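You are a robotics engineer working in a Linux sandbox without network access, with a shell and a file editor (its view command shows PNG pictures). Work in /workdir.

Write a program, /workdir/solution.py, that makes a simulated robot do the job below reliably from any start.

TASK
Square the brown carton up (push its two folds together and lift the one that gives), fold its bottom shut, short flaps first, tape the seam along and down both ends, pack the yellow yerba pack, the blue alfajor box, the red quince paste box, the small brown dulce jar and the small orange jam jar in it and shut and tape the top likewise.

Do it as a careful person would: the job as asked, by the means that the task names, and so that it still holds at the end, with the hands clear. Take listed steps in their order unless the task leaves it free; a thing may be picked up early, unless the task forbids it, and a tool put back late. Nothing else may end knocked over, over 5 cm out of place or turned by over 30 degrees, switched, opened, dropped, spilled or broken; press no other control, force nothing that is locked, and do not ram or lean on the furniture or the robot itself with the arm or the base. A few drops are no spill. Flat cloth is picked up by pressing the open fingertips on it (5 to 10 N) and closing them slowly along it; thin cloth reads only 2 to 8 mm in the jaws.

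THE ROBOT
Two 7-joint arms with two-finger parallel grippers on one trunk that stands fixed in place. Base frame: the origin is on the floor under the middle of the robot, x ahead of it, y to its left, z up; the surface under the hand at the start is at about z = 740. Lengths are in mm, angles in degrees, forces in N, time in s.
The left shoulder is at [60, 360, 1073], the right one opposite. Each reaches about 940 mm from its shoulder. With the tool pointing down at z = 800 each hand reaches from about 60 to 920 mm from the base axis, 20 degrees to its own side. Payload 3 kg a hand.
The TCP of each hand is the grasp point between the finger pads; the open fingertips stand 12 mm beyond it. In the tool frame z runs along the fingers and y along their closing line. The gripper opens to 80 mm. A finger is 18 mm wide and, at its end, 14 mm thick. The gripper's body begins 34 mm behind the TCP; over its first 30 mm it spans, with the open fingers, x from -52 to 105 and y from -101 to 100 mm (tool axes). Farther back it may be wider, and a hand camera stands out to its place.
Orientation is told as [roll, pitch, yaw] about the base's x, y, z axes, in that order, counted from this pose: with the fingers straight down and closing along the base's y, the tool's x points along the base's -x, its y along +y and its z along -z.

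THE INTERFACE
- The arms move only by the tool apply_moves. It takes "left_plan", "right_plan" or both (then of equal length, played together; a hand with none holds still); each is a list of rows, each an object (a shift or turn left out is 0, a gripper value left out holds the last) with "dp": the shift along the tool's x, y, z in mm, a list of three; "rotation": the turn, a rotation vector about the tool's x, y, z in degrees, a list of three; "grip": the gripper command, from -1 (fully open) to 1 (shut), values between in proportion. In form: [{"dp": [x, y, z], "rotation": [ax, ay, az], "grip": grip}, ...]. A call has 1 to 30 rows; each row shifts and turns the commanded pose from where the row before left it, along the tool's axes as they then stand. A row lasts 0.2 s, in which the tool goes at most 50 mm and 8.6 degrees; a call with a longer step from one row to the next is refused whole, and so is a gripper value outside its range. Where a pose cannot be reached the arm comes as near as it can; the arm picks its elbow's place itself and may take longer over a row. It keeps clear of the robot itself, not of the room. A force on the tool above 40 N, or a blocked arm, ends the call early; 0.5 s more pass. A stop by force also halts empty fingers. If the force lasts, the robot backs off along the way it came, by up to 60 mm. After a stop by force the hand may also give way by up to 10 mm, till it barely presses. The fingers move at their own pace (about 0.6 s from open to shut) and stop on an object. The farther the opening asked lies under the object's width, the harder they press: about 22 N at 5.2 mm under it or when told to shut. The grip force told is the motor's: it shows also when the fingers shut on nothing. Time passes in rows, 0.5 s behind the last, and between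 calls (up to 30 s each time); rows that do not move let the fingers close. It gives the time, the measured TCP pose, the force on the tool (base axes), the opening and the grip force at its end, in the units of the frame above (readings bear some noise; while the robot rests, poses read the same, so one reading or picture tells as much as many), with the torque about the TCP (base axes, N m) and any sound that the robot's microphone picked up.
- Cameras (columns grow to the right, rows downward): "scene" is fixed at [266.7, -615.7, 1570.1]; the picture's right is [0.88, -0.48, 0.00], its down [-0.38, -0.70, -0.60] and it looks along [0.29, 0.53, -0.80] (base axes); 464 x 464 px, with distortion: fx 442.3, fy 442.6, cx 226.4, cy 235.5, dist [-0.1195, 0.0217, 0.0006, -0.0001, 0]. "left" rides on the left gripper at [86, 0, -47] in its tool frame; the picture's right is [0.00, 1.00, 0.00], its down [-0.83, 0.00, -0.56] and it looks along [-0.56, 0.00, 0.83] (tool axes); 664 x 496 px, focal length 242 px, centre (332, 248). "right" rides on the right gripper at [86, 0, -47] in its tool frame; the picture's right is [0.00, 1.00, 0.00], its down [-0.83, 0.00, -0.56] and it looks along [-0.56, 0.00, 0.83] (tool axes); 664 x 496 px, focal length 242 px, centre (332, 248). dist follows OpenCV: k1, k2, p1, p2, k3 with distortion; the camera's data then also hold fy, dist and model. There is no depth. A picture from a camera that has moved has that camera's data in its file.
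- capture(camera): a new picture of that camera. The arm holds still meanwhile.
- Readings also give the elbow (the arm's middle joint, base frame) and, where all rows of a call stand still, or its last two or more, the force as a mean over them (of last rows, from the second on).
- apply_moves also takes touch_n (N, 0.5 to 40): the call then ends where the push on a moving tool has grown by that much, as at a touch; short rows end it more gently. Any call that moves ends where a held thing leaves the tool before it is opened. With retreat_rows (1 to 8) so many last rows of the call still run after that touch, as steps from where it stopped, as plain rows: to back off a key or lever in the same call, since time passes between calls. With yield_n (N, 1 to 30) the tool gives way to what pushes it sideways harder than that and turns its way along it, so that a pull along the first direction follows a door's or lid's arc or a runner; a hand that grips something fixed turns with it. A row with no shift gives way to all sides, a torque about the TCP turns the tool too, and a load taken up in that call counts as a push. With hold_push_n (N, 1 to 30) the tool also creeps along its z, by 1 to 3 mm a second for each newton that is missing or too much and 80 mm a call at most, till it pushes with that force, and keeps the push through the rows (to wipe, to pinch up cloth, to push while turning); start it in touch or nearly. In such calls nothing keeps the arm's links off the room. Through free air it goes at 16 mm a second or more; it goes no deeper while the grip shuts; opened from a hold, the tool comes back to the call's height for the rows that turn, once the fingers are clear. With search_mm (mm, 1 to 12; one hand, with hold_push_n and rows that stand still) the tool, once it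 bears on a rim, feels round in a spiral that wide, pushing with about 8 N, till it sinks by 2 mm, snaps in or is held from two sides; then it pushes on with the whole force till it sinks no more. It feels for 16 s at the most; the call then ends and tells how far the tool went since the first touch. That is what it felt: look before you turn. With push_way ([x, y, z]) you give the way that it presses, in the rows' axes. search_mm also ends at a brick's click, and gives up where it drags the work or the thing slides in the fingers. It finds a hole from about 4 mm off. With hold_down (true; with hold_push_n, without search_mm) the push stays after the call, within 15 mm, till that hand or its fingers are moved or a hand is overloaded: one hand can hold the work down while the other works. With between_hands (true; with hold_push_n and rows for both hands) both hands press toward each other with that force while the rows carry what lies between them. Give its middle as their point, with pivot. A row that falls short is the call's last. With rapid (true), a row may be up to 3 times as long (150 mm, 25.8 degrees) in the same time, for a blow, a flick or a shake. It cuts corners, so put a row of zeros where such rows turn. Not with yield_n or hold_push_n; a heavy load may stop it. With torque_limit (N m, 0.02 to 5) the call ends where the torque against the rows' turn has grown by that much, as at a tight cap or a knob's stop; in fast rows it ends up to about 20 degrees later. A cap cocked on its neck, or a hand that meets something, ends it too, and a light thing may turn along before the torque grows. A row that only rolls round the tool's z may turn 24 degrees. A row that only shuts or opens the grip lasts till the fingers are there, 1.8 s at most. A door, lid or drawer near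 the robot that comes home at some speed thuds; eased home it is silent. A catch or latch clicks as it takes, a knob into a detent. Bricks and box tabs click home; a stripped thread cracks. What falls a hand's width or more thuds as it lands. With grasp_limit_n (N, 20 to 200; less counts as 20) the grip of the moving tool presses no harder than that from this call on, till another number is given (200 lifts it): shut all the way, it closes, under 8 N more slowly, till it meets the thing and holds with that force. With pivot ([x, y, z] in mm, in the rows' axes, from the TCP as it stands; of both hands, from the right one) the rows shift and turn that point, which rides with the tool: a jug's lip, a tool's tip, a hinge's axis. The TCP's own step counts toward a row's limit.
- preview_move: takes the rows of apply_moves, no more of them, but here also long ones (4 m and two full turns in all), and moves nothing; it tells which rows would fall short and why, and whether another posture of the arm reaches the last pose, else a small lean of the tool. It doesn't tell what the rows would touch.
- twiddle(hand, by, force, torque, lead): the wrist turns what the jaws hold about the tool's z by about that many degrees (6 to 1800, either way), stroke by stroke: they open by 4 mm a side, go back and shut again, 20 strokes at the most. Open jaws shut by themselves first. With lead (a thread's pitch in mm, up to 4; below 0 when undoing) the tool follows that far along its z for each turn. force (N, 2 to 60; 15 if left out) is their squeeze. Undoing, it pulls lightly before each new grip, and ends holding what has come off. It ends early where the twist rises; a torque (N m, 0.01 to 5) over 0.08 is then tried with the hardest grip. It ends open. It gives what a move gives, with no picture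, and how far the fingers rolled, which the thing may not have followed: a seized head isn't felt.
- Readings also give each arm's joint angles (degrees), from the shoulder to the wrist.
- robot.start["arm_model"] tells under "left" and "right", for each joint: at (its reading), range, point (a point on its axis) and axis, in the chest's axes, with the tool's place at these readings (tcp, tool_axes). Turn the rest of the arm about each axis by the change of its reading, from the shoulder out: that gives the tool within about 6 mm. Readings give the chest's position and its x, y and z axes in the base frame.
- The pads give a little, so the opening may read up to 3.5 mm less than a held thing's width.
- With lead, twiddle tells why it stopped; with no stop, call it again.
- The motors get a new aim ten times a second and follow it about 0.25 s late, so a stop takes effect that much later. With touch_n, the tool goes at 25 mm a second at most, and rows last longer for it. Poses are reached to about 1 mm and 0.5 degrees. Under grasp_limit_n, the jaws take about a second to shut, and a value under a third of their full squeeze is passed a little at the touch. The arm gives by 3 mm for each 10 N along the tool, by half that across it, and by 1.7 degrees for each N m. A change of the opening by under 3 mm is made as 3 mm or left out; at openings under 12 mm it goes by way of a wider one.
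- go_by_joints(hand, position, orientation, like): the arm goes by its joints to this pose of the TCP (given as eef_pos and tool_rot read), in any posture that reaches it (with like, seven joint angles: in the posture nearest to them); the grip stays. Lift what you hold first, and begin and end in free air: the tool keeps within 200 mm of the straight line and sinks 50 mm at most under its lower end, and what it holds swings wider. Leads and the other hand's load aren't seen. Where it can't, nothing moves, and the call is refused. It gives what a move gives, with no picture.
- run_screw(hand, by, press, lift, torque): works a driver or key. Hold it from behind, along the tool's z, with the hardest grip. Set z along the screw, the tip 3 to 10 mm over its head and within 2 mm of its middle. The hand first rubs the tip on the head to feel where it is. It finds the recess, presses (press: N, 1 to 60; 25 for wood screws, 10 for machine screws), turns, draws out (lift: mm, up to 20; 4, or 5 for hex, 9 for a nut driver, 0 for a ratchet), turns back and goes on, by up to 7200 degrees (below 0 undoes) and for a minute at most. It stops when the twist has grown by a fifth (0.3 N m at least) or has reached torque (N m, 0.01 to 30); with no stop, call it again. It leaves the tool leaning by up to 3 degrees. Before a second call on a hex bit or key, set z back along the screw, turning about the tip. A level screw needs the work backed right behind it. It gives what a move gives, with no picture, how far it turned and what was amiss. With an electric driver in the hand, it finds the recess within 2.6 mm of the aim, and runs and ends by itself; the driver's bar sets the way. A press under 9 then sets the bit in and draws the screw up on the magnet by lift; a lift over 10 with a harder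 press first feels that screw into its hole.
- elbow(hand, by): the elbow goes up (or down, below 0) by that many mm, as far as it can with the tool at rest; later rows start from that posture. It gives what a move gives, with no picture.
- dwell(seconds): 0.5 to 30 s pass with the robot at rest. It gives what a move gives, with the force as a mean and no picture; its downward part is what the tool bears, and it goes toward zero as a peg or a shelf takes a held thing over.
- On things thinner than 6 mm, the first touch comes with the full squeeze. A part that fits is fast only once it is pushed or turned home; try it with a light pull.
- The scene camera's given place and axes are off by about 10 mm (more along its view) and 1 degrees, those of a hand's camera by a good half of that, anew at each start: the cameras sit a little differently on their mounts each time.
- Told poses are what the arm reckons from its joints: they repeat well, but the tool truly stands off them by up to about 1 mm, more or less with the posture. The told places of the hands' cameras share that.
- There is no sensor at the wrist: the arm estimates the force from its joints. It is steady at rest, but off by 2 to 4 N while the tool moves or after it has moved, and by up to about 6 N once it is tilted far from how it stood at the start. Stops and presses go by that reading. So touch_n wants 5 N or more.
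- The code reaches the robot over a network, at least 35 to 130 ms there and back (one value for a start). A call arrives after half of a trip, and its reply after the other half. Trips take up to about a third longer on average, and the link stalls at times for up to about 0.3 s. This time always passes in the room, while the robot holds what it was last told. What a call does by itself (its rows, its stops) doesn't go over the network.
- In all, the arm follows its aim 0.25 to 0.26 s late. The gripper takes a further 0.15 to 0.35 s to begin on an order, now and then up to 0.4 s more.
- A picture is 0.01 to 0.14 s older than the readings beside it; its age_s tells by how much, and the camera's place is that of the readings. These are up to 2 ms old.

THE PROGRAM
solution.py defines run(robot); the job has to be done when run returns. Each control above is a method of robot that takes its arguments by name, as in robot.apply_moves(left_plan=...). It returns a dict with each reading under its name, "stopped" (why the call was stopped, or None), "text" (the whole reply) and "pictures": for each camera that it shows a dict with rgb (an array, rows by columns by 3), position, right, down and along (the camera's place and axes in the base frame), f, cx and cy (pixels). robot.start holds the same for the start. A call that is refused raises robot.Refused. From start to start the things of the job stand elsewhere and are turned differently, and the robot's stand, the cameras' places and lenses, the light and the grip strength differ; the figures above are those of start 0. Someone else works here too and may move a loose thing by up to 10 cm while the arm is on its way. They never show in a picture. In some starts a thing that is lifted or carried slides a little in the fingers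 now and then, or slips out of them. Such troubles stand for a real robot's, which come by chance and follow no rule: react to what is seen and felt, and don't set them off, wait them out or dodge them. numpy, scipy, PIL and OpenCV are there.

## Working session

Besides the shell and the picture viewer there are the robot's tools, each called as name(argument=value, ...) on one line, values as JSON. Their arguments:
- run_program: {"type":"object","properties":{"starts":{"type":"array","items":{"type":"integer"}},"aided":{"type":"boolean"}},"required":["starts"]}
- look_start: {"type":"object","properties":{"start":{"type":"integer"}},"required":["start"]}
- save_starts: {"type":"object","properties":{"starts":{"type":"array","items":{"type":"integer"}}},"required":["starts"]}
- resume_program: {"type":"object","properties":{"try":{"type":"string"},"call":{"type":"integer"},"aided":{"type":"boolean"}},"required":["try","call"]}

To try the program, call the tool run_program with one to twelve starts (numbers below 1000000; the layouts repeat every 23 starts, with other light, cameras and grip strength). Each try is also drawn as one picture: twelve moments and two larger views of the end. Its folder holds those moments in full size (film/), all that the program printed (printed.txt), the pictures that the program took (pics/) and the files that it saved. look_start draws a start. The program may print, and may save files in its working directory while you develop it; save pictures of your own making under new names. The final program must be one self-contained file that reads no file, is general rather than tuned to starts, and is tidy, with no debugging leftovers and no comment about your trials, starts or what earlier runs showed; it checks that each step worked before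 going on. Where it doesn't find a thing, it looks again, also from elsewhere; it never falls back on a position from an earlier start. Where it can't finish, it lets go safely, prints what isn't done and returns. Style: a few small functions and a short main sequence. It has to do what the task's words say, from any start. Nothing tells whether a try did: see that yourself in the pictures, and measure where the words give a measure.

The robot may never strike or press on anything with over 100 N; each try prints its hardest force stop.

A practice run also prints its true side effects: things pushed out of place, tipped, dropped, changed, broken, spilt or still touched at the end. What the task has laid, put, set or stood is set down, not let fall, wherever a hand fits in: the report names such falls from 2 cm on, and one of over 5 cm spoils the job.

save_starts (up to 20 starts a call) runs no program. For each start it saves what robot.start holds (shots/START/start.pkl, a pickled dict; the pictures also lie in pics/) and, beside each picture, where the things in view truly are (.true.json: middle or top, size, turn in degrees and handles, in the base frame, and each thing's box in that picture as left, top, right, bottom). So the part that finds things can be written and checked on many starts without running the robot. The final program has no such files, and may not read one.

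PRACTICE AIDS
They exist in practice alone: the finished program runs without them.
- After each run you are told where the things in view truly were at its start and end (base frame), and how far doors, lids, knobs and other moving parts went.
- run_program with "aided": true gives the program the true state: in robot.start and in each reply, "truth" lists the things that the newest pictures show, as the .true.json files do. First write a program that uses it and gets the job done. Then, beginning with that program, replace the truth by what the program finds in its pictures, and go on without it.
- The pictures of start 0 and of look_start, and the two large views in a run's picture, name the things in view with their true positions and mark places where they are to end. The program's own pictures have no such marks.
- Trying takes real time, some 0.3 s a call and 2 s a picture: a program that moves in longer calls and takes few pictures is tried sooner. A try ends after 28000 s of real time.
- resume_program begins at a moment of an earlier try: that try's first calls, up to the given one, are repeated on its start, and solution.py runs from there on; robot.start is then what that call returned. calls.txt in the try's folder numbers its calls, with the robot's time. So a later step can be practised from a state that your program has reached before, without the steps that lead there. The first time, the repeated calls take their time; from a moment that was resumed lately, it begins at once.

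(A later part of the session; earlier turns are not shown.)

run_program(starts=[1014,1016,1019,1020,1021,1022,1024,1025,1029,1030,1031,1032])

```text
start 1014: the program ran to its end; ended at 1051 s after 630 calls; force stops 0; side effects: none; picture: runs/094_start1014/film.png
truly, at the start (base frame, mm): brown carton middle [560.0, -235.0, 742.0], turned -90.0 degrees; yellow yerba pack middle [721.0, 64.0, 775.0], turned -112.0 degrees; brown carton inside top [515.0, -235.0, 823.0], turned -90.0 degrees; blue alfajor box middle [806.0, 29.0, 771.0], turned -112.0 degrees; red quince paste box middle [596.0, 115.0, 767.0], turned -112.0 degrees; small brown dulce jar middle [671.0, 141.0, 779.0], turned -112.0 degrees; small orange jam jar middle [632.0, 44.0, 779.0], turned -112.0 degrees; brown carton back wall middle [560.0, -395.0, 751.0], turned to 178.0 degrees (shut 90.0, open 0.0); green parts tray middle [709.0, 69.0, 746.0], turned -112.0 degrees; brown carton back bottom flap middle [469.0, -395.0, 751.0], turned to 0.0 degrees (shut 90.0, open 0.0); brown carton left wall middle [560.0, -195.0, 748.0], turned to 2.0 degrees (shut 90.0, open 0.0); brown carton back top flap middle [651.0, -395.0, 751.0], turned to 0.0 degrees (shut 90.0, open 0.0); brown carton front bottom flap middle [469.0, -235.0, 742.0], turned to 0.0 degrees (shut 90.0, open 0.0); brown carton left bottom flap middle [473.0, -195.0, 748.0], turned to 0.0 degrees (shut 90.0, open 0.0); brown carton front top flap middle [651.0, -235.0, 742.0], turned to 0.0 degrees (shut 90.0, open 0.0); brown carton left top flap middle [647.0, -195.0, 748.0], turned to 0.0 degrees (shut 90.0, open 0.0)
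truly, at the end (base frame, mm): brown carton middle [524.0, -142.0, 792.0], turned 27.0 degrees; brown carton right top flap middle [637.0, -178.0, 839.0], turned to 89.8 degrees (shut 90.0, open 0.0); brown carton left top flap middle [491.0, -249.0, 839.0], turned to 89.8 degrees (shut 90.0, open 0.0); brown carton front top flap middle [542.0, -178.0, 843.0], turned to 90.1 degrees (shut 90.0, open 0.0); brown carton back top flap middle [586.0, -248.0, 843.0], turned to 90.0 degrees (shut 90.0, open 0.0); brown carton right wall middle [673.0, -158.0, 792.0], turned to 87.6 degrees (shut 90.0, open 0.0); brown carton left wall middle [456.0, -269.0, 792.0], turned to 87.6 degrees (shut 90.0, open 0.0); brown carton back wall middle [604.0, -285.0, 792.0], turned to 92.4 degrees (shut 90.0, open 0.0); green parts tray middle [709.0, 69.0, 746.0], turned -112.0 degrees; red tape gun middle [584.0, -634.0, 769.0], turned 0.0 degrees
truly, parts that move: brown carton back wall turns from 90 (shut) to 0 (open) degrees: 178 at the start, 45.8 to 178 on the way, 92.4 at the end; brown carton back bottom flap turns from 90 (shut) to 0 (open) degrees: 0 at the start, 0 to 90.2 on the way, 90 at the end; brown carton left wall turns from 90 (shut) to 0 (open) degrees: 2 at the start, 2 to 134.2 on the way, 87.6 at the end; brown carton back top flap turns from 90 (shut) to 0 (open) degrees: 0 at the start, -67.1 to 90 on the way, 90 at the end; brown carton front bottom flap turns from 90 (shut) to 0 (open) degrees: 0 at the start, -0.1 to 90.3 on the way, 90 at the end; brown carton left bottom flap turns from 90 (shut) to 0 (open) degrees: 0 at the start, 0 to 165.2 on the way, 89.7 at the end; brown carton front top flap turns from 90 (shut) to 0 (open) degrees: 0 at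 the start, -65.2 to 90.1 on the way, 90.1 at the end; brown carton left top flap turns from 90 (shut) to 0 (open) degrees: 0 at the start, 0 to 98.7 on the way, 89.8 at the end
The carton is packed and taped.

start 1016: the program ran to its end; ended at 1240 s after 715 calls; force stops 0; side effects: none; picture: runs/094_start1016/film.png
truly, at the start (base frame, mm): brown carton middle [619.0, -287.0, 742.0], turned -66.0 degrees; yellow yerba pack middle [812.0, 95.0, 775.0], turned 155.0 degrees; brown carton inside top [578.0, -305.0, 823.0], turned -66.0 degrees; blue alfajor box middle [773.0, 12.0, 771.0], turned 155.0 degrees; red quince paste box middle [869.0, 218.0, 767.0], turned 155.0 degrees; small brown dulce jar middle [891.0, 141.0, 779.0], turned 155.0 degrees; small orange jam jar middle [796.0, 185.0, 779.0], turned 155.0 degrees; brown carton left bottom flap middle [523.0, -285.0, 748.0], turned to 0.0 degrees (shut 90.0, open 0.0); brown carton front bottom flap middle [536.0, -324.0, 742.0], turned to 0.0 degrees (shut 90.0, open 0.0); brown carton left wall middle [603.0, -250.0, 748.0], turned to 2.0 degrees (shut 90.0, open 0.0); brown carton back bottom flap middle [600.0, -470.0, 751.0], turned to 0.0 degrees (shut 90.0, open 0.0); brown carton left top flap middle [683.0, -215.0, 748.0], turned to 0.0 degrees (shut 90.0, open 0.0); brown carton back wall middle [683.0, -434.0, 751.0], turned to 178.0 degrees (shut 90.0, open 0.0); brown carton front top flap middle [703.0, -251.0, 742.0], turned to 0.0 degrees (shut 90.0, open 0.0); brown carton back top flap middle [767.0, -397.0, 751.0], turned to 0.0 degrees (shut 90.0, open 0.0); green parts tray middle [817.0, 107.0, 746.0], turned 155.0 degrees
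truly, at the end (base frame, mm): brown carton middle [558.0, -97.0, 792.0], turned 26.0 degrees; brown carton left top flap middle [522.0, -203.0, 839.0], turned to 89.8 degrees (shut 90.0, open 0.0); brown carton right top flap middle [670.0, -136.0, 839.0], turned to 89.8 degrees (shut 90.0, open 0.0); brown carton front top flap middle [575.0, -134.0, 843.0], turned to 90.1 degrees (shut 90.0, open 0.0); brown carton back top flap middle [617.0, -205.0, 843.0], turned to 90.1 degrees (shut 90.0, open 0.0); brown carton left wall middle [486.0, -222.0, 792.0], turned to 87.6 degrees (shut 90.0, open 0.0); brown carton right wall middle [706.0, -117.0, 792.0], turned to 87.6 degrees (shut 90.0, open 0.0); brown carton back wall middle [634.0, -242.0, 792.0], turned to 92.4 degrees (shut 90.0, open 0.0); green parts tray middle [818.0, 107.0, 746.0], turned 155.0 degrees; red tape gun middle [731.0, -637.0, 769.0], turned 24.0 degrees
truly, parts that move: brown carton left bottom flap turns from 90 (shut) to 0 (open) degrees: 0 at the start, 0 to 164.6 on the way, 89.7 at the end; brown carton front bottom flap turns from 90 (shut) to 0 (open) degrees: 0 at the start, -0.3 to 90.3 on the way, 90 at the end; brown carton left wall turns from 90 (shut) to 0 (open) degrees: 2 at the start, 2 to 134.2 on the way, 87.6 at the end; brown carton back bottom flap turns from 90 (shut) to 0 (open) degrees: 0 at the start, 0 to 90.2 on the way, 90 at the end; brown carton left top flap turns from 90 (shut) to 0 (open) degrees: 0 at the start, -0.3 to 99.1 on the way, 89.8 at the end; brown carton back wall turns from 90 (shut) to 0 (open) degrees: 178 at the start, 45.8 to 178 on the way, 92.4 at the end; brown carton front top flap turns from 90 (shut) to 0 (open) degrees: 0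 at the start, -64.6 to 90.1 on the way, 90.1 at the end; brown carton back top flap turns from 90 (shut) to 0 (open) degrees: 0 at the start, -66.4 to 90.1 on the way, 90.1 at the end
The carton is packed and taped.

start 1019: the program ran to its end; ended at 389 s after 263 calls; force stops 0; side effects: none; picture: runs/094_start1019/film.png
truly, at the start (base frame, mm): brown carton middle [621.0, -280.0, 742.0], turned -86.0 degrees; yellow yerba pack middle [667.0, 82.0, 775.0], turned -128.0 degrees; brown carton inside top [577.0, -284.0, 823.0], turned -86.0 degrees; blue alfajor box middle [739.0, 25.0, 771.0], turned -128.0 degrees; red quince paste box middle [561.0, 166.0, 767.0], turned -128.0 degrees; small brown dulce jar middle [640.0, 169.0, 779.0], turned -128.0 degrees; small orange jam jar middle [576.0, 88.0, 779.0], turned -128.0 degrees; green parts tray middle [656.0, 90.0, 746.0], turned -128.0 degrees; brown carton back bottom flap middle [543.0, -447.0, 751.0], turned to 0.0 degrees (shut 90.0, open 0.0); brown carton front bottom flap middle [530.0, -287.0, 742.0], turned to 0.0 degrees (shut 90.0, open 0.0); brown carton left bottom flap middle [531.0, -247.0, 748.0], turned to 0.0 degrees (shut 90.0, open 0.0); brown carton back wall middle [634.0, -440.0, 751.0], turned to 178.0 degrees (shut 90.0, open 0.0); brown carton left wall middle [618.0, -240.0, 748.0], turned to 2.0 degrees (shut 90.0, open 0.0); brown carton back top flap middle [725.0, -433.0, 751.0], turned to 0.0 degrees (shut 90.0, open 0.0); brown carton front top flap middle [712.0, -273.0, 742.0], turned to 0.0 degrees (shut 90.0, open 0.0); brown carton left top flap middle [705.0, -233.0, 748.0], turned to 0.0 degrees (shut 90.0, open 0.0)
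truly, at the end (base frame, mm): brown carton middle [559.0, -241.0, 871.0], turned -100.0 degrees; yellow yerba pack middle [667.0, 82.0, 775.0], turned -128.0 degrees; brown carton inside top [640.0, -256.0, 916.0], turned -100.0 degrees; blue alfajor box middle [739.0, 25.0, 771.0], turned -128.0 degrees; red quince paste box middle [561.0, 166.0, 767.0], turned -128.0 degrees; small brown dulce jar middle [640.0, 169.0, 779.0], turned -128.0 degrees; small orange jam jar middle [576.0, 88.0, 779.0], turned -128.0 degrees; brown carton right bottom flap middle [626.0, -337.0, 918.0], turned to 89.9 degrees (shut 90.0, open 0.0); brown carton left bottom flap middle [653.0, -177.0, 918.0], turned to 90.4 degrees (shut 90.0, open 0.0); brown carton left wall middle [661.0, -137.0, 871.0], turned to 88.9 degrees (shut 90.0, open 0.0); brown carton right wall middle [619.0, -377.0, 871.0], turned to 88.9 degrees (shut 90.0, open 0.0); brown carton front bottom flap middle [559.0, -241.0, 963.0], turned to 0.0 degrees (shut 90.0, open 0.0); brown carton back bottom flap middle [720.0, -273.0, 963.0], turned to 0.0 degrees (shut 90.0, open 0.0); brown carton back wall middle [720.0, -273.0, 871.0], turned to 91.1 degrees (shut 90.0, open 0.0); brown carton left top flap middle [661.0, -137.0, 784.0], turned to 0.0 degrees (shut 90.0, open 0.0); brown carton right top flap middle [618.0, -377.0, 784.0], turned to -0.0 degrees (shut 90.0, open 0.0)
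truly, parts that move: brown carton back bottom flap turns from 90 (shut) to 0 (open) degrees: 0 at the start, 0 to 0 on the way, 0 at the end; brown carton front bottom flap turns from 90 (shut) to 0 (open) degrees: 0 at the start, 0 to 0 on the way, 0 at the end; brown carton left bottom flap turns from 90 (shut) to 0 (open) degrees: 0 at the start, 0 to 164.7 on the way, 90.4 at the end; brown carton back wall turns from 90 (shut) to 0 (open) degrees: 178 at the start, 45.8 to 178 on the way, 91.1 at the end; brown carton left wall turns from 90 (shut) to 0 (open) degrees: 2 at the start, 2 to 134.2 on the way, 88.9 at the end; brown carton back top flap turns from 90 (shut) to 0 (open) degrees: 0 at the start, -0.4 to 0 on the way, -0.4 at the end; brown carton front top flap turns from 90 (shut) to 0 (open) degrees: 0 at the start, 0 to 0.7 on the way, 0.7 at the end; brown carton left top flap turns from 90 (shut) to 0 (open) degrees: 0 at the start, 0 to 0 on the way, 0 at the end
Trying to slide it round: a place is out of reach.
Trying to slide it round: a place is out of reach.
Trying to slide it round: a place is out of reach.
Trying to slide it round: a place is out of reach.
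Trying to slide it round: a place is out of reach.
Trying to slide it round: a place is out of reach.
Trying to slide it round: a place is out of reach.
Not done: slide it round, fold the long bottom flaps, tape the bottom, set it straight, turn it upright, slide it into reach, open the top, pack the yerba pack, pack the alfajor box, pack the quince box, pack the dulce jar, pack the jam jar, shut the top, tape the top

start 1020: the program ran to its end; ended at 1382 s after 913 calls; force stops 0; side effects: none; picture: runs/094_start1020/film.png
truly, at the start (base frame, mm): brown carton middle [495.0, -171.0, 742.0], turned -89.0 degrees; yellow yerba pack middle [616.0, 177.0, 775.0], turned 124.0 degrees; brown carton inside top [450.0, -172.0, 823.0], turned -89.0 degrees; blue alfajor box middle [540.0, 125.0, 771.0], turned 124.0 degrees; red quince paste box middle [728.0, 252.0, 767.0], turned 124.0 degrees; small brown dulce jar middle [707.0, 175.0, 779.0], turned 124.0 degrees; small orange jam jar middle [650.0, 262.0, 779.0], turned 124.0 degrees; green parts tray middle [627.0, 184.0, 746.0], turned 124.0 degrees; brown carton back wall middle [497.0, -331.0, 751.0], turned to 178.0 degrees (shut 90.0, open 0.0); brown carton back bottom flap middle [405.0, -332.0, 751.0], turned to 0.0 degrees (shut 90.0, open 0.0); brown carton back top flap middle [588.0, -330.0, 751.0], turned to 0.0 degrees (shut 90.0, open 0.0); brown carton left wall middle [494.0, -131.0, 748.0], turned to 2.0 degrees (shut 90.0, open 0.0); brown carton front bottom flap middle [403.0, -172.0, 742.0], turned to 0.0 degrees (shut 90.0, open 0.0); brown carton left bottom flap middle [407.0, -132.0, 748.0], turned to 0.0 degrees (shut 90.0, open 0.0); brown carton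 front top flap middle [586.0, -170.0, 742.0], turned to 0.0 degrees (shut 90.0, open 0.0); brown carton left top flap middle [582.0, -130.0, 748.0], turned to 0.0 degrees (shut 90.0, open 0.0)
truly, at the end (base frame, mm): brown carton middle [493.0, -78.0, 792.0], turned 35.0 degrees; small brown dulce jar middle [709.0, 178.0, 779.0], turned 123.0 degrees; brown carton right top flap middle [610.0, -98.0, 839.0], turned to 89.9 degrees (shut 90.0, open 0.0); brown carton left top flap middle [476.0, -189.0, 839.0], turned to 89.9 degrees (shut 90.0, open 0.0); brown carton front top flap middle [516.0, -112.0, 843.0], turned to 90.2 degrees (shut 90.0, open 0.0); brown carton right wall middle [642.0, -73.0, 792.0], turned to 87.6 degrees (shut 90.0, open 0.0); brown carton back top flap middle [569.0, -175.0, 843.0], turned to 90.2 degrees (shut 90.0, open 0.0); brown carton left wall middle [444.0, -214.0, 792.0], turned to 87.6 degrees (shut 90.0, open 0.0); brown carton back wall middle [593.0, -208.0, 792.0], turned to 92.4 degrees (shut 90.0, open 0.0); green parts tray middle [627.0, 184.0, 746.0], turned 124.0 degrees; red tape gun middle [581.0, -534.0, 769.0], turned 7.0 degrees
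truly, parts that move: brown carton back wall turns from 90 (shut) to 0 (open) degrees: 178 at the start, 46.3 to 178 on the way, 92.4 at the end; brown carton back bottom flap turns from 90 (shut) to 0 (open) degrees: 0 at the start, 0 to 90.3 on the way, 90 at the end; brown carton back top flap turns from 90 (shut) to 0 (open) degrees: 0 at the start, -66.8 to 90.2 on the way, 90.2 at the end; brown carton left wall turns from 90 (shut) to 0 (open) degrees: 2 at the start, 2 to 133.7 on the way, 87.6 at the end; brown carton front bottom flap turns from 90 (shut) to 0 (open) degrees: 0 at the start, 0 to 90.3 on the way, 90 at the end; brown carton left bottom flap turns from 90 (shut) to 0 (open) degrees: 0 at the start, 0 to 165 on the way, 89.7 at the end; brown carton front top flap turns from 90 (shut) to 0 (open) degrees: 0 at the start, -65.8 to 90.2 on the way, 90.2 at the end; brown carton left top flap turns from 90 (shut) to 0 (open) degrees: 0 at the start, -0.6 to 99.3 on the way, 89.9 at the end
Trying to look round: the quince box is not to be found.
Trying to pack the yerba pack: stopped in row 6 (left hand): the held thing left the tool; the commanded pose is now the measured one.
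Trying to pack the dulce jar: stopped in row 5 (left hand): the held thing left the tool; the commanded pose is now the measured one.
The carton is packed and taped.

start 1021: the program ran to its end; ended at 1066 s after 621 calls; force stops 0; side effects: none; picture: runs/094_start1021/film.png
truly, at the start (base frame, mm): brown carton middle [413.0, -165.0, 742.0], turned -79.0 degrees; yellow yerba pack middle [558.0, 169.0, 775.0], turned 101.0 degrees; brown carton inside top [370.0, -174.0, 823.0], turned -79.0 degrees; blue alfajor box middle [468.0, 151.0, 771.0], turned 101.0 degrees; red quince paste box middle [690.0, 196.0, 767.0], turned 101.0 degrees; small brown dulce jar middle [642.0, 133.0, 779.0], turned 101.0 degrees; small orange jam jar middle [621.0, 235.0, 779.0], turned 101.0 degrees; green parts tray middle [571.0, 172.0, 746.0], turned 101.0 degrees; carton leaflet middle [721.0, -226.0, 873.0], turned -84.0 degrees; brown carton back top flap middle [532.0, -306.0, 751.0], turned to 0.0 degrees (shut 90.0, open 0.0); brown carton back wall middle [443.0, -323.0, 751.0], turned to 178.0 degrees (shut 90.0, open 0.0); brown carton front top flap middle [503.0, -149.0, 742.0], turned to 0.0 degrees (shut 90.0, open 0.0); brown carton left top flap middle [492.0, -110.0, 748.0], turned to 0.0 degrees (shut 90.0, open 0.0); brown carton back bottom flap middle [353.0, -339.0, 751.0], turned to 0.0 degrees (shut 90.0, open 0.0); brown carton left wall middle [406.0, -126.0, 748.0], turned to 2.0 degrees (shut 90.0, open 0.0); red tape gun middle [423.0, -575.0, 769.0], turned 16.0 degrees
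truly, at the end (base frame, mm): brown carton middle [380.0, -93.0, 792.0], turned 50.0 degrees; brown carton left top flap middle [390.0, -204.0, 839.0], turned to 90.0 degrees (shut 90.0, open 0.0); brown carton right top flap middle [498.0, -83.0, 839.0], turned to 90.0 degrees (shut 90.0, open 0.0); brown carton left wall middle [365.0, -236.0, 792.0], turned to 87.6 degrees (shut 90.0, open 0.0); brown carton right wall middle [523.0, -51.0, 792.0], turned to 87.6 degrees (shut 90.0, open 0.0); brown carton back top flap middle [477.0, -168.0, 843.0], turned to 90.2 degrees (shut 90.0, open 0.0); brown carton front top flap middle [410.0, -119.0, 843.0], turned to 90.3 degrees (shut 90.0, open 0.0); green parts tray middle [571.0, 172.0, 746.0], turned 101.0 degrees; brown carton back wall middle [508.0, -194.0, 792.0], turned to 92.4 degrees (shut 90.0, open 0.0); red tape gun middle [429.0, -578.0, 769.0], turned 16.0 degrees; carton leaflet middle [721.0, -226.0, 873.0], turned -84.0 degrees
truly, parts that move: brown carton back top flap turns from 90 (shut) to 0 (open) degrees: 0 at the start, -65.8 to 90.2 on the way, 90.2 at the end; brown carton back wall turns from 90 (shut) to 0 (open) degrees: 178 at the start, 46.2 to 178 on the way, 92.4 at the end; brown carton front top flap turns from 90 (shut) to 0 (open) degrees: 0 at the start, -64.8 to 90.3 on the way, 90.3 at the end; brown carton left top flap turns from 90 (shut) to 0 (open) degrees: 0 at the start, -1.6 to 100.8 on the way, 90 at the end; brown carton back bottom flap turns from 90 (shut) to 0 (open) degrees: 0 at the start, 0 to 90.3 on the way, 90 at the end; brown carton left wall turns from 90 (shut) to 0 (open) degrees: 2 at the start, 2 to 133.8 on the way, 87.6 at the end; brown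 carton front bottom flap turns from 90 (shut) to 0 (open) degrees: 0 at the start, -0.3 to 90.3 on the way, 90 at the end; brown carton right top flap turns from 90 (shut) to 0 (open) degrees: -0 at the start, -1.1 to 90 on the way, 90 at the end
The carton is packed and taped.

start 1022: the program ran to its end; ended at 1034 s after 616 calls; force stops 0; side effects: none; picture: runs/094_start1022/film.png
truly, at the start (base frame, mm): brown carton middle [499.0, -237.0, 742.0], turned -63.0 degrees; yellow yerba pack middle [655.0, 80.0, 775.0], turned 169.0 degrees; brown carton inside top [460.0, -257.0, 823.0], turned -63.0 degrees; blue alfajor box middle [637.0, -10.0, 771.0], turned 169.0 degrees; red quince paste box middle [680.0, 213.0, 767.0], turned 169.0 degrees; small brown dulce jar middle [720.0, 144.0, 779.0], turned 169.0 degrees; small orange jam jar middle [618.0, 164.0, 779.0], turned 169.0 degrees; brown carton back wall middle [572.0, -379.0, 751.0], turned to 178.0 degrees (shut 90.0, open 0.0); brown carton back bottom flap middle [491.0, -421.0, 751.0], turned to 0.0 degrees (shut 90.0, open 0.0); brown carton back top flap middle [653.0, -337.0, 751.0], turned to 0.0 degrees (shut 90.0, open 0.0); brown carton front bottom flap middle [418.0, -278.0, 742.0], turned to 0.0 degrees (shut 90.0, open 0.0); green parts tray middle [657.0, 93.0, 746.0], turned 169.0 degrees; brown carton left wall middle [481.0, -201.0, 748.0], turned to 2.0 degrees (shut 90.0, open 0.0); brown carton left bottom flap middle [403.0, -241.0, 748.0], turned to 0.0 degrees (shut 90.0, open 0.0); brown carton front top flap middle [581.0, -195.0, 742.0], turned to 0.0 degrees (shut 90.0, open 0.0); brown carton left top flap middle [559.0, -161.0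, 748.0], turned to 0.0 degrees (shut 90.0, open 0.0)
truly, at the end (base frame, mm): brown carton middle [477.0, -186.0, 792.0], turned 34.0 degrees; brown carton right top flap middle [593.0, -208.0, 839.0], turned to 89.7 degrees (shut 90.0, open 0.0); brown carton left top flap middle [456.0, -296.0, 839.0], turned to 89.7 degrees (shut 90.0, open 0.0); brown carton front top flap middle [499.0, -220.0, 843.0], turned to 90.0 degrees (shut 90.0, open 0.0); brown carton back top flap middle [550.0, -285.0, 843.0], turned to 90.0 degrees (shut 90.0, open 0.0); brown carton right wall middle [626.0, -185.0, 792.0], turned to 87.6 degrees (shut 90.0, open 0.0); brown carton left wall middle [423.0, -320.0, 792.0], turned to 87.6 degrees (shut 90.0, open 0.0); brown carton back wall middle [573.0, -318.0, 792.0], turned to 92.4 degrees (shut 90.0, open 0.0); green parts tray middle [657.0, 93.0, 746.0], turned 169.0 degrees; red tape gun middle [577.0, -655.0, 769.0], turned 9.0 degrees
truly, parts that move: brown carton back wall turns from 90 (shut) to 0 (open) degrees: 178 at the start, 45.9 to 178 on the way, 92.4 at the end; brown carton back bottom flap turns from 90 (shut) to 0 (open) degrees: 0 at the start, 0 to 90.2 on the way, 90 at the end; brown carton back top flap turns from 90 (shut) to 0 (open) degrees: 0 at the start, -67.3 to 90 on the way, 90 at the end; brown carton front bottom flap turns from 90 (shut) to 0 (open) degrees: 0 at the start, -0.2 to 90.3 on the way, 90 at the end; brown carton left wall turns from 90 (shut) to 0 (open) degrees: 2 at the start, 2 to 134.1 on the way, 87.6 at the end; brown carton left bottom flap turns from 90 (shut) to 0 (open) degrees: 0 at the start, 0 to 164.8 on the way, 89.7 at the end; brown carton front top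 flap turns from 90 (shut) to 0 (open) degrees: 0 at the start, -64.8 to 90 on the way, 90 at the end; brown carton left top flap turns from 90 (shut) to 0 (open) degrees: 0 at the start, 0 to 100.1 on the way, 89.7 at the end
The carton is packed and taped.

start 1024: the program ran to its end; ended at 1078 s after 670 calls; force stops 0; side effects: none; picture: runs/094_start1024/film.png
truly, at the start (base frame, mm): brown carton middle [560.0, -135.0, 742.0], turned -90.0 degrees; yellow yerba pack middle [735.0, 174.0, 775.0], turned 170.0 degrees; brown carton inside top [515.0, -135.0, 823.0], turned -90.0 degrees; blue alfajor box middle [718.0, 84.0, 771.0], turned 170.0 degrees; red quince paste box middle [759.0, 307.0, 767.0], turned 170.0 degrees; small brown dulce jar middle [799.0, 239.0, 779.0], turned 170.0 degrees; small orange jam jar middle [697.0, 257.0, 779.0], turned 170.0 degrees; brown carton front top flap middle [651.0, -135.0, 742.0], turned to 0.0 degrees (shut 90.0, open 0.0); brown carton left top flap middle [647.0, -95.0, 748.0], turned to 0.0 degrees (shut 90.0, open 0.0); carton leaflet middle [900.0, -205.0, 873.0], turned -90.0 degrees; brown carton back top flap middle [651.0, -295.0, 751.0], turned to 0.0 degrees (shut 90.0, open 0.0); brown carton left wall middle [560.0, -95.0, 748.0], turned to 2.0 degrees (shut 90.0, open 0.0); brown carton back wall middle [560.0, -295.0, 751.0], turned to 178.0 degrees (shut 90.0, open 0.0); brown carton right top flap middle [647.0, -335.0, 745.0], turned to -0.0 degrees (shut 90.0, open 0.0); brown carton right wall middle [560.0, -335.0, 745.0], turned to 2.0 degrees (shut 90.0, open 0.0); green parts tray middle [737.0, 187.0, 746.0], turned 170.0 degrees
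truly, at the end (base frame, mm): brown carton middle [483.0, -92.0, 792.0], turned 34.0 degrees; brown carton right top flap middle [600.0, -114.0, 839.0], turned to 89.7 degrees (shut 90.0, open 0.0); brown carton left top flap middle [463.0, -202.0, 839.0], turned to 89.7 degrees (shut 90.0, open 0.0); brown carton front top flap middle [506.0, -126.0, 843.0], turned to 90.0 degrees (shut 90.0, open 0.0); brown carton back top flap middle [557.0, -191.0, 843.0], turned to 90.0 degrees (shut 90.0, open 0.0); brown carton right wall middle [632.0, -90.0, 792.0], turned to 87.6 degrees (shut 90.0, open 0.0); brown carton left wall middle [430.0, -227.0, 792.0], turned to 87.6 degrees (shut 90.0, open 0.0); brown carton back wall middle [580.0, -224.0, 792.0], turned to 92.4 degrees (shut 90.0, open 0.0); green parts tray middle [737.0, 187.0, 746.0], turned 170.0 degrees; red tape gun middle [587.0, -536.0, 769.0], turned 1.0 degrees
truly, parts that move: brown carton front top flap turns from 90 (shut) to 0 (open) degrees: 0 at the start, -64.8 to 90.1 on the way, 90 at the end; brown carton left top flap turns from 90 (shut) to 0 (open) degrees: 0 at the start, 0 to 99.5 on the way, 89.7 at the end; brown carton back top flap turns from 90 (shut) to 0 (open) degrees: 0 at the start, -66.1 to 90 on the way, 90 at the end; brown carton left wall turns from 90 (shut) to 0 (open) degrees: 2 at the start, 2 to 134.2 on the way, 87.6 at the end; brown carton back wall turns from 90 (shut) to 0 (open) degrees: 178 at the start, 45.8 to 178 on the way, 92.4 at the end; brown carton right top flap turns from 90 (shut) to 0 (open) degrees: -0 at the start, -1.3 to 89.8 on the way, 89.7 at the end; brown carton right wall turns from 90 (shut) to 0 (open) degrees: 2 at the start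, 2 to 134.2 on the way, 87.6 at the end; brown carton left bottom flap turns from 90 (shut) to 0 (open) degrees: 0 at the start, 0 to 165 on the way, 89.7 at the end
Trying to pack the quince box: stopped in row 5 (left hand): the held thing left the tool; the commanded pose is now the measured one.
The carton is packed and taped.

start 1025: the program ran to its end; ended at 1068 s after 621 calls; force stops 0; side effects: none; picture: runs/094_start1025/film.png
truly, at the start (base frame, mm): brown carton middle [645.0, -177.0, 742.0], turned -79.0 degrees; yellow yerba pack middle [752.0, 158.0, 775.0], turned -121.0 degrees; brown carton inside top [601.0, -185.0, 823.0], turned -79.0 degrees; blue alfajor box middle [831.0, 111.0, 771.0], turned -121.0 degrees; red quince paste box middle [636.0, 227.0, 767.0], turned -121.0 degrees; small brown dulce jar middle [714.0, 241.0, 779.0], turned -121.0 degrees; small orange jam jar middle [661.0, 152.0, 779.0], turned -121.0 degrees; brown carton left bottom flap middle [551.0, -154.0, 748.0], turned to 0.0 degrees (shut 90.0, open 0.0); brown carton front bottom flap middle [555.0, -194.0, 742.0], turned to 0.0 degrees (shut 90.0, open 0.0); brown carton left wall middle [637.0, -137.0, 748.0], turned to 2.0 degrees (shut 90.0, open 0.0); brown carton back bottom flap middle [586.0, -351.0, 751.0], turned to 0.0 degrees (shut 90.0, open 0.0); green parts tray middle [741.0, 165.0, 746.0], turned -121.0 degrees; brown carton left top flap middle [723.0, -120.0, 748.0], turned to 0.0 degrees (shut 90.0, open 0.0); brown carton back wall middle [675.0, -333.0, 751.0], turned to 178.0 degrees (shut 90.0, open 0.0); brown carton front top flap middle [734.0, -159.0, 742.0], turned to 0.0 degrees (shut 90.0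, open 0.0); brown carton back top flap middle [765.0, -316.0, 751.0], turned to 0.0 degrees (shut 90.0, open 0.0)
truly, at the end (base frame, mm): brown carton middle [537.0, -116.0, 792.0], turned 26.0 degrees; brown carton right top flap middle [649.0, -153.0, 839.0], turned to 89.8 degrees (shut 90.0, open 0.0); brown carton left top flap middle [503.0, -222.0, 839.0], turned to 89.8 degrees (shut 90.0, open 0.0); brown carton front top flap middle [555.0, -152.0, 843.0], turned to 90.1 degrees (shut 90.0, open 0.0); brown carton back top flap middle [597.0, -223.0, 843.0], turned to 90.0 degrees (shut 90.0, open 0.0); brown carton right wall middle [685.0, -133.0, 792.0], turned to 87.6 degrees (shut 90.0, open 0.0); brown carton left wall middle [467.0, -242.0, 792.0], turned to 87.6 degrees (shut 90.0, open 0.0); brown carton back wall middle [615.0, -259.0, 792.0], turned to 92.4 degrees (shut 90.0, open 0.0); green parts tray middle [741.0, 165.0, 746.0], turned -121.0 degrees; red tape gun middle [636.0, -631.0, 769.0], turned 0.0 degrees
truly, parts that move: brown carton left bottom flap turns from 90 (shut) to 0 (open) degrees: 0 at the start, 0 to 165.1 on the way, 89.7 at the end; brown carton front bottom flap turns from 90 (shut) to 0 (open) degrees: 0 at the start, -0.1 to 90.3 on the way, 90 at the end; brown carton left wall turns from 90 (shut) to 0 (open) degrees: 2 at the start, 2 to 134.3 on the way, 87.6 at the end; brown carton back bottom flap turns from 90 (shut) to 0 (open) degrees: 0 at the start, 0 to 90.3 on the way, 90 at the end; brown carton left top flap turns from 90 (shut) to 0 (open) degrees: 0 at the start, -1.2 to 99.7 on the way, 89.8 at the end; brown carton back wall turns from 90 (shut) to 0 (open) degrees: 178 at the start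, 45.7 to 178 on the way, 92.4 at the end; brown carton front top flap turns from 90 (shut) to 0 (open) degrees: 0 at the start, -64.7 to 90.1 on the way, 90.1 at the end; brown carton back top flap turns from 90 (shut) to 0 (open) degrees: 0 at the start, -66.3 to 90.1 on the way, 90 at the end
Trying to pack the dulce jar: stopped in row 5 (left hand): the held thing left the tool; the commanded pose is now the measured one.
The carton is packed and taped.

start 1029: the program ran to its end; ended at 1066 s after 671 calls; force stops 0; side effects: none; picture: runs/094_start1029/film.png
truly, at the start (base frame, mm): brown carton middle [474.0, -175.0, 742.0], turned -94.0 degrees; yellow yerba pack middle [486.0, 148.0, 775.0], turned 109.0 degrees; brown carton inside top [429.0, -172.0, 823.0], turned -94.0 degrees; blue alfajor box middle [399.0, 118.0, 771.0], turned 109.0 degrees; red quince paste box middle [614.0, 192.0, 767.0], turned 109.0 degrees; small brown dulce jar middle [574.0, 123.0, 779.0], turned 109.0 degrees; small orange jam jar middle [540.0, 221.0, 779.0], turned 109.0 degrees; carton leaflet middle [724.0, -236.0, 873.0], turned -89.0 degrees; brown carton back top flap middle [555.0, -341.0, 751.0], turned to 0.0 degrees (shut 90.0, open 0.0); brown carton back wall middle [463.0, -335.0, 751.0], turned to 178.0 degrees (shut 90.0, open 0.0); green parts tray middle [499.0, 152.0, 746.0], turned 109.0 degrees; brown carton front top flap middle [565.0, -181.0, 742.0], turned to 0.0 degrees (shut 90.0, open 0.0); brown carton left top flap middle [564.0, -141.0, 748.0], turned to 0.0 degrees (shut 90.0, open 0.0); brown carton back bottom flap middle [372.0, -329.0, 751.0], turned to 0.0 degrees (shut 90.0, open 0.0); brown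 carton left wall middle [476.0, -135.0, 748.0], turned to 2.0 degrees (shut 90.0, open 0.0); red tape gun middle [399.0, -552.0, 769.0], turned -16.0 degrees
truly, at the end (base frame, mm): brown carton middle [388.0, -90.0, 792.0], turned 49.0 degrees; brown carton left top flap middle [398.0, -201.0, 839.0], turned to 90.0 degrees (shut 90.0, open 0.0); brown carton right top flap middle [506.0, -80.0, 839.0], turned to 90.0 degrees (shut 90.0, open 0.0); brown carton left wall middle [373.0, -233.0, 792.0], turned to 87.6 degrees (shut 90.0, open 0.0); brown carton right wall middle [531.0, -48.0, 792.0], turned to 87.6 degrees (shut 90.0, open 0.0); brown carton back top flap middle [485.0, -165.0, 843.0], turned to 90.2 degrees (shut 90.0, open 0.0); brown carton front top flap middle [419.0, -116.0, 843.0], turned to 90.3 degrees (shut 90.0, open 0.0); green parts tray middle [499.0, 152.0, 746.0], turned 109.0 degrees; brown carton back wall middle [516.0, -192.0, 792.0], turned to 92.4 degrees (shut 90.0, open 0.0); red tape gun middle [400.0, -551.0, 769.0], turned -16.0 degrees; carton leaflet middle [724.0, -236.0, 873.0], turned -89.0 degrees
truly, parts that move: brown carton back top flap turns from 90 (shut) to 0 (open) degrees: 0 at the start, -66.7 to 90.2 on the way, 90.2 at the end; brown carton back wall turns from 90 (shut) to 0 (open) degrees: 178 at the start, 45.6 to 178 on the way, 92.4 at the end; brown carton front top flap turns from 90 (shut) to 0 (open) degrees: 0 at the start, -65.8 to 90.3 on the way, 90.3 at the end; brown carton left top flap turns from 90 (shut) to 0 (open) degrees: 0 at the start, 0 to 100.6 on the way, 90 at the end; brown carton back bottom flap turns from 90 (shut) to 0 (open) degrees: 0 at the start, 0 to 90.3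 on the way, 90 at the end; brown carton left wall turns from 90 (shut) to 0 (open) degrees: 2 at the start, 2 to 134.4 on the way, 87.6 at the end; brown carton front bottom flap turns from 90 (shut) to 0 (open) degrees: 0 at the start, -0.1 to 90.3 on the way, 90 at the end; brown carton right top flap turns from 90 (shut) to 0 (open) degrees: -0 at the start, -1.7 to 90 on the way, 90 at the end
The carton is packed and taped.

start 1030: the program ran to its end; ended at 1289 s after 796 calls; force stops 0; side effects: none; picture: runs/094_start1030/film.png
truly, at the start (base frame, mm): brown carton middle [564.0, -245.0, 742.0], turned -81.0 degrees; yellow yerba pack middle [733.0, 24.0, 775.0], turned 90.0 degrees; brown carton inside top [519.0, -252.0, 823.0], turned -81.0 degrees; blue alfajor box middle [641.0, 24.0, 771.0], turned 90.0 degrees; red quince paste box middle [868.0, 23.0, 767.0], turned 90.0 degrees; small brown dulce jar middle [808.0, -28.0, 779.0], turned 90.0 degrees; small orange jam jar middle [808.0, 76.0, 779.0], turned 90.0 degrees; alfajor middle [470.0, 778.0, 889.0], turned 0.0 degrees; dessert plate middle [440.0, 778.0, 875.0], turned 0.0 degrees; brown carton back wall middle [588.0, -403.0, 751.0], turned to 178.0 degrees (shut 90.0, open 0.0); brown carton back bottom flap middle [498.0, -417.0, 751.0], turned to 0.0 degrees (shut 90.0, open 0.0); brown carton back top flap middle [678.0, -389.0, 751.0], turned to 0.0 degrees (shut 90.0, open 0.0); brown carton front bottom flap middle [473.0, -259.0, 742.0], turned to 0.0 degrees (shut 90.0, open 0.0); brown carton left wall middle [557.0, -205.0, 748.0], turned to 2.0 degrees (shut 90.0, open 0.0); brown carton left bottom flap middle [471.0, -219.0, 748.0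], turned to 0.0 degrees (shut 90.0, open 0.0); brown carton front top flap middle [654.0, -231.0, 742.0], turned to 0.0 degrees (shut 90.0, open 0.0)
truly, at the end (base frame, mm): brown carton middle [497.0, -173.0, 792.0], turned 29.0 degrees; brown carton right top flap middle [611.0, -206.0, 839.0], turned to 89.7 degrees (shut 90.0, open 0.0); brown carton left top flap middle [467.0, -281.0, 839.0], turned to 89.7 degrees (shut 90.0, open 0.0); brown carton front top flap middle [517.0, -209.0, 843.0], turned to 90.0 degrees (shut 90.0, open 0.0); brown carton back top flap middle [562.0, -278.0, 843.0], turned to 90.0 degrees (shut 90.0, open 0.0); brown carton right wall middle [646.0, -185.0, 792.0], turned to 87.6 degrees (shut 90.0, open 0.0); brown carton left wall middle [433.0, -302.0, 792.0], turned to 87.6 degrees (shut 90.0, open 0.0); brown carton back wall middle [582.0, -314.0, 792.0], turned to 92.4 degrees (shut 90.0, open 0.0); green parts tray middle [746.0, 23.0, 746.0], turned 90.0 degrees; red tape gun middle [584.0, -723.0, 769.0], turned 1.0 degrees
truly, parts that move: brown carton back wall turns from 90 (shut) to 0 (open) degrees: 178 at the start, 45.8 to 178 on the way, 92.4 at the end; brown carton back bottom flap turns from 90 (shut) to 0 (open) degrees: 0 at the start, 0 to 90.2 on the way, 90 at the end; brown carton back top flap turns from 90 (shut) to 0 (open) degrees: 0 at the start, -66.3 to 90 on the way, 90 at the end; brown carton front bottom flap turns from 90 (shut) to 0 (open) degrees: 0 at the start, 0 to 90.3 on the way, 90 at the end; brown carton left wall turns from 90 (shut) to 0 (open) degrees: 2 at the start, 2 to 134.2 on the way, 87.6 at the end; brown carton left bottom flap turns from 90 (shut) to 0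 (open) degrees: 0 at the start, 0 to 164.7 on the way, 89.7 at the end; brown carton front top flap turns from 90 (shut) to 0 (open) degrees: 0 at the start, -63.9 to 90.1 on the way, 90 at the end; brown carton left top flap turns from 90 (shut) to 0 (open) degrees: 0 at the start, 0 to 99.2 on the way, 89.7 at the end
Trying to pack the yerba pack: stopped in row 6 (left hand): the held thing left the tool; the commanded pose is now the measured one.
Trying to tape the top: no tape holds the flaps along the seam and down both ends.
The carton is packed and taped.

start 1031: the program ran to its end; ended at 731 s after 547 calls; force stops 0; side effects: none; picture: runs/094_start1031/film.png
truly, at the start (base frame, mm): brown carton middle [651.0, -203.0, 742.0], turned -90.0 degrees; yellow yerba pack middle [669.0, 169.0, 775.0], turned 13.0 degrees; brown carton inside top [606.0, -203.0, 823.0], turned -90.0 degrees; blue alfajor box middle [648.0, 258.0, 771.0], turned 13.0 degrees; red quince paste box middle [700.0, 37.0, 767.0], turned 13.0 degrees; small brown dulce jar middle [636.0, 83.0, 779.0], turned 13.0 degrees; small orange jam jar middle [737.0, 108.0, 779.0], turned 13.0 degrees; brown carton left bottom flap middle [563.0, -163.0, 748.0], turned to 0.0 degrees (shut 90.0, open 0.0); brown carton front bottom flap middle [560.0, -204.0, 742.0], turned to 0.0 degrees (shut 90.0, open 0.0); brown carton back bottom flap middle [561.0, -363.0, 751.0], turned to 0.0 degrees (shut 90.0, open 0.0); brown carton left wall middle [651.0, -163.0, 748.0], turned to 2.0 degrees (shut 90.0, open 0.0); brown carton back wall middle [652.0, -363.0, 751.0], turned to 178.0 degrees (shut 90.0, open 0.0); green parts tray middle [672.0, 156.0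, 746.0], turned 13.0 degrees; brown carton left top flap middle [738.0, -162.0, 748.0], turned to 0.0 degrees (shut 90.0, open 0.0); brown carton front top flap middle [742.0, -202.0, 742.0], turned to 0.0 degrees (shut 90.0, open 0.0); brown carton back top flap middle [744.0, -362.0, 751.0], turned to 0.0 degrees (shut 90.0, open 0.0)
truly, at the end (base frame, mm): brown carton middle [537.0, -105.0, 871.0], turned -154.0 degrees; yellow yerba pack middle [669.0, 169.0, 775.0], turned 13.0 degrees; brown carton inside top [574.0, -178.0, 916.0], turned -154.0 degrees; blue alfajor box middle [648.0, 258.0, 771.0], turned 13.0 degrees; red quince paste box middle [700.0, 37.0, 767.0], turned 13.0 degrees; small brown dulce jar middle [636.0, 83.0, 779.0], turned 13.0 degrees; small orange jam jar middle [737.0, 108.0, 779.0], turned 13.0 degrees; brown carton left bottom flap middle [643.0, -142.0, 918.0], turned to 90.1 degrees (shut 90.0, open 0.0); brown carton front bottom flap middle [555.0, -141.0, 922.0], turned to 90.3 degrees (shut 90.0, open 0.0); red tape gun middle [671.0, -722.0, 767.0], turned -33.0 degrees; brown carton left wall middle [680.0, -125.0, 871.0], turned to 87.8 degrees (shut 90.0, open 0.0); brown carton back bottom flap middle [587.0, -218.0, 922.0], turned to 90.2 degrees (shut 90.0, open 0.0); brown carton right bottom flap middle [499.0, -217.0, 918.0], turned to 90.5 degrees (shut 90.0, open 0.0); brown carton left top flap middle [680.0, -125.0, 784.0], turned to 0.0 degrees (shut 90.0, open 0.0); brown carton front top flap middle [537.0, -106.0, 780.0], turned to 0.8 degrees (shut 90.0, open 0.0); green parts tray middle [672.0, 156.0, 746.0], turned 13.0 degrees
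truly, parts that move: brown carton left bottom flap turns from 90 (shut) to 0 (open) degrees: 0 at the start, 0 to 164.8 on the way, 90.1 at the end; brown carton front bottom flap turns from 90 (shut) to 0 (open) degrees: 0 at the start, -0.1 to 90.3 on the way, 90.3 at the end; brown carton back bottom flap turns from 90 (shut) to 0 (open) degrees: 0 at the start, 0 to 90.2 on the way, 90.2 at the end; brown carton left wall turns from 90 (shut) to 0 (open) degrees: 2 at the start, 2 to 134.4 on the way, 87.8 at the end; brown carton back wall turns from 90 (shut) to 0 (open) degrees: 178 at the start, 45.6 to 178 on the way, 92.2 at the end; brown carton left top flap turns from 90 (shut) to 0 (open) degrees: 0 at the start, 0 to 0 on the way, 0 at the end; brown carton front top flap turns from 90 (shut) to 0 (open) degrees: 0 at the start, 0 to 1.7 on the way, 0.8 at the end; brown carton back top flap turns from 90 (shut) to 0 (open) degrees: 0 at the start, 0 to 1.7 on the way, 1.1 at the end
Trying to tape the bottom: stopped in row 17 (right hand): the held thing left the tool; the commanded pose is now the measured one.
Trying to tape the bottom: the tape gun is not to be found.
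Trying to tape the bottom: the tape gun is not to be found.
Trying to tape the bottom: stopped in row 16 (right hand): the force on the tool changed by as much as was asked; the commanded pose now lies on the row's line, as far along as the tool got.
Trying to tape the bottom: stopped in row 16 (right hand): the force on the tool changed by as much as was asked; the commanded pose now lies on the row's line, as far along as the tool got.
Trying to tape the bottom: stopped in row 16 (right hand): the force on the tool changed by as much as was asked; the commanded pose now lies on the row's line, as far along as the tool got.
Trying to tape the bottom: stopped in row 16 (right hand): the force on the tool changed by as much as was asked; the commanded pose now lies on the row's line, as far along as the tool got.
Not done: tape the bottom, set it straight, turn it upright, slide it into reach, open the top, pack the yerba pack, pack the alfajor box, pack the quince box, pack the dulce jar, pack the jam jar, shut the top, tape the top

start 1032: the program ran to its end; ended at 1034 s after 632 calls; force stops 0; side effects: none; picture: runs/094_start1032/film.png
truly, at the start (base frame, mm): brown carton middle [617.0, -158.0, 742.0], turned -88.0 degrees; yellow yerba pack middle [669.0, 173.0, 775.0], turned 56.0 degrees; brown carton inside top [572.0, -160.0, 823.0], turned -88.0 degrees; blue alfajor box middle [592.0, 224.0, 771.0], turned 56.0 degrees; red quince paste box middle [780.0, 97.0, 767.0], turned 56.0 degrees; small brown dulce jar middle [702.0, 87.0, 779.0], turned 56.0 degrees; small orange jam jar middle [760.0, 174.0, 779.0], turned 56.0 degrees; green parts tray middle [679.0, 165.0, 746.0], turned 56.0 degrees; brown carton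 front bottom flap middle [525.0, -162.0, 742.0], turned to 0.0 degrees (shut 90.0, open 0.0); brown carton left bottom flap middle [528.0, -121.0, 748.0], turned to 0.0 degrees (shut 90.0, open 0.0); brown carton back bottom flap middle [532.0, -321.0, 751.0], turned to 0.0 degrees (shut 90.0, open 0.0); brown carton left wall middle [615.0, -118.0, 748.0], turned to 2.0 degrees (shut 90.0, open 0.0); brown carton back wall middle [623.0, -318.0, 751.0], turned to 178.0 degrees (shut 90.0, open 0.0); brown carton front top flap middle [708.0, -154.0, 742.0], turned to 0.0 degrees (shut 90.0, open 0.0); brown carton left top flap middle [702.0, -114.0, 748.0], turned to 0.0 degrees (shut 90.0, open 0.0); brown carton back top flap middle [715.0, -314.0, 751.0], turned to 0.0 degrees (shut 90.0, open 0.0)
truly, at the end (base frame, mm): brown carton middle [474.0, -77.0, 792.0], turned 37.0 degrees; brown carton right top flap middle [591.0, -94.0, 839.0], turned to 90.0 degrees (shut 90.0, open 0.0); brown carton left top flap middle [459.0, -188.0, 839.0], turned to 90.0 degrees (shut 90.0, open 0.0); brown carton front top flap middle [498.0, -110.0, 843.0], turned to 90.3 degrees (shut 90.0, open 0.0); brown carton right wall middle [623.0, -68.0, 792.0], turned to 87.6 degrees (shut 90.0, open 0.0); brown carton left wall middle [428.0, -214.0, 792.0], turned to 87.6 degrees (shut 90.0, open 0.0); brown carton back top flap middle [553.0, -172.0, 843.0], turned to 90.2 degrees (shut 90.0, open 0.0); brown carton back wall middle [577.0, -204.0, 792.0], turned to 92.4 degrees (shut 90.0, open 0.0); green parts tray middle [679.0, 165.0, 746.0], turned 56.0 degrees; red tape gun middle [612.0, -538.0, 769.0], turned 14.0 degrees
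truly, parts that move: brown carton front bottom flap turns from 90 (shut) to 0 (open) degrees: 0 at the start, -0.1 to 90.3 on the way, 90 at the end; brown carton left bottom flap turns from 90 (shut) to 0 (open) degrees: 0 at the start, 0 to 164.7 on the way, 89.7 at the end; brown carton back bottom flap turns from 90 (shut) to 0 (open) degrees: 0 at the start, 0 to 90.2 on the way, 90 at the end; brown carton left wall turns from 90 (shut) to 0 (open) degrees: 2 at the start, 2 to 134 on the way, 87.6 at the end; brown carton back wall turns from 90 (shut) to 0 (open) degrees: 178 at the start, 46 to 178 on the way, 92.4 at the end; brown carton front top flap turns from 90 (shut) to 0 (open) degrees: 0 at the start, -64.6 to 90.3 on the way, 90.3 at the end; brown carton left top flap turns from 90 (shut) to 0 (open) degrees: 0 at the start, -1.5 to 99.8 on the way, 90 at the end; brown carton back top flap turns from 90 (shut) to 0 (open) degrees: 0 at the start, -66.7 to 90.2 on the way, 90.2 at the end
The carton is packed and taped.
```

View /workdir/runs/094_start1020/film.png

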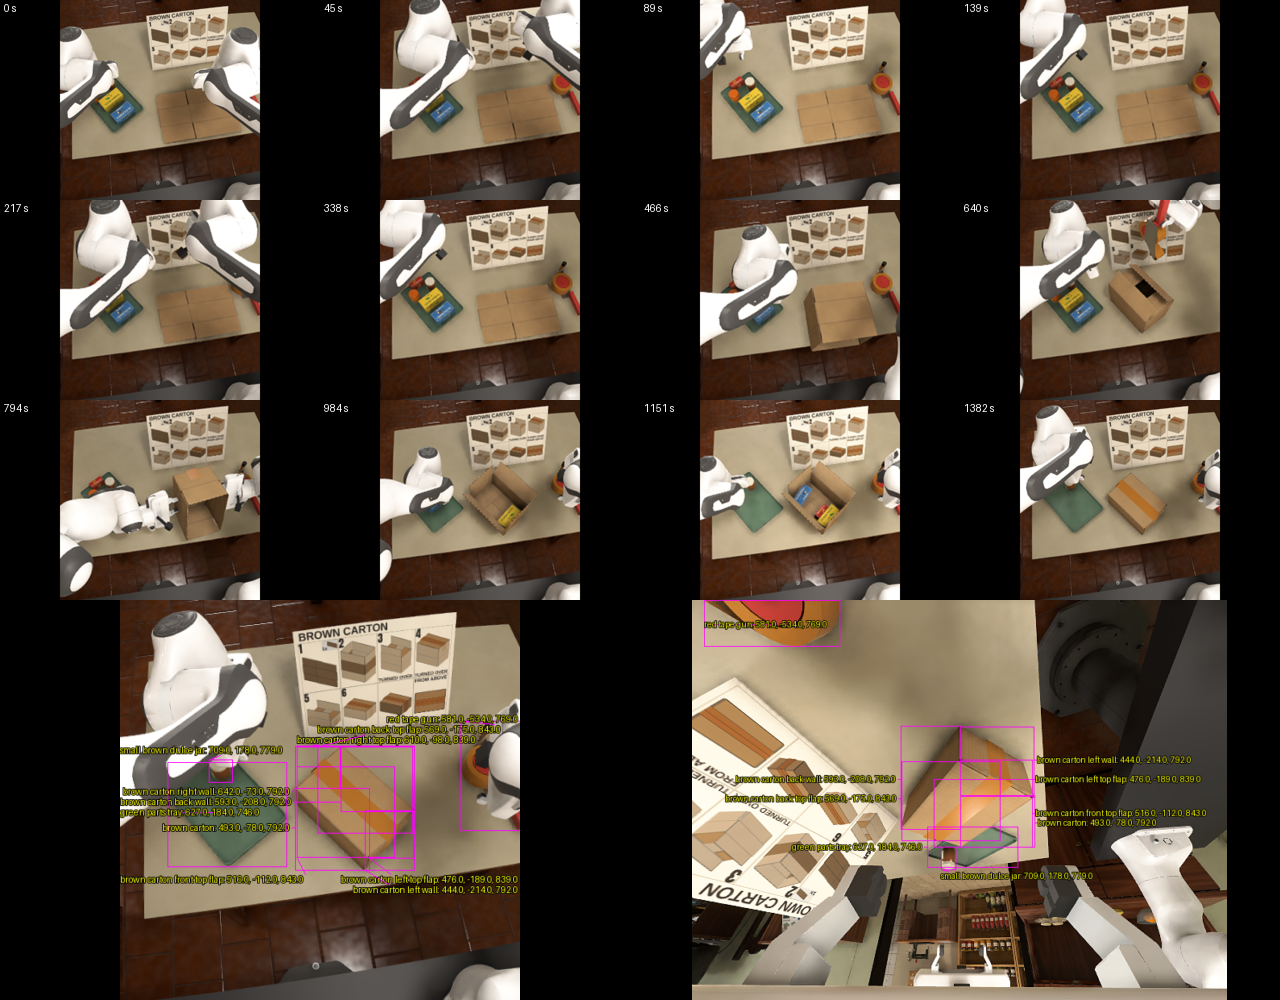

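```bash
cd /workdir/runs/094_start1020; ls | head; ls pics | wc -l; head -5 calls.txt | cut -c1-200; grep -n -i "left the tool\|stopped" calls.txt | cut -c1-160 | head -20; ls pics | grep png | tail -50 | tr '\n' ' '
```

```text
calls.txt
film
film.png
pics
printed.txt
solution.py
316
1 1.3 s apply_moves
2 2.8 s go_by_joints
3 4.0 s go_by_joints
4 5.6 s go_by_joints
5 6.5 s apply_moves
591_left.png 592_right.png 607_left.png 608_right.png 617_left.png 618_right.png 639_left.png 640_right.png 644_left.png 645_right.png 656_left.png 657_right.png 665_left.png 666_right.png 677_left.png 678_right.png 683_left.png 701_left.png 702_right.png 709_left.png 710_right.png 718_left.png 742_left.png 743_right.png 751_left.png 756_left.png 780_left.png 781_right.png 789_left.png 807_left.png 808_right.png 818_left.png 837_left.png 838_right.png 845_left.png 846_right.png 857_left.png 875_left.png 876_right.png 883_left.png 884_right.png 893_left.png 894_right.png 919_left.png 920_right.png 925_right.png 939_left.png 940_right.png 976_left.png 977_right.png 
```

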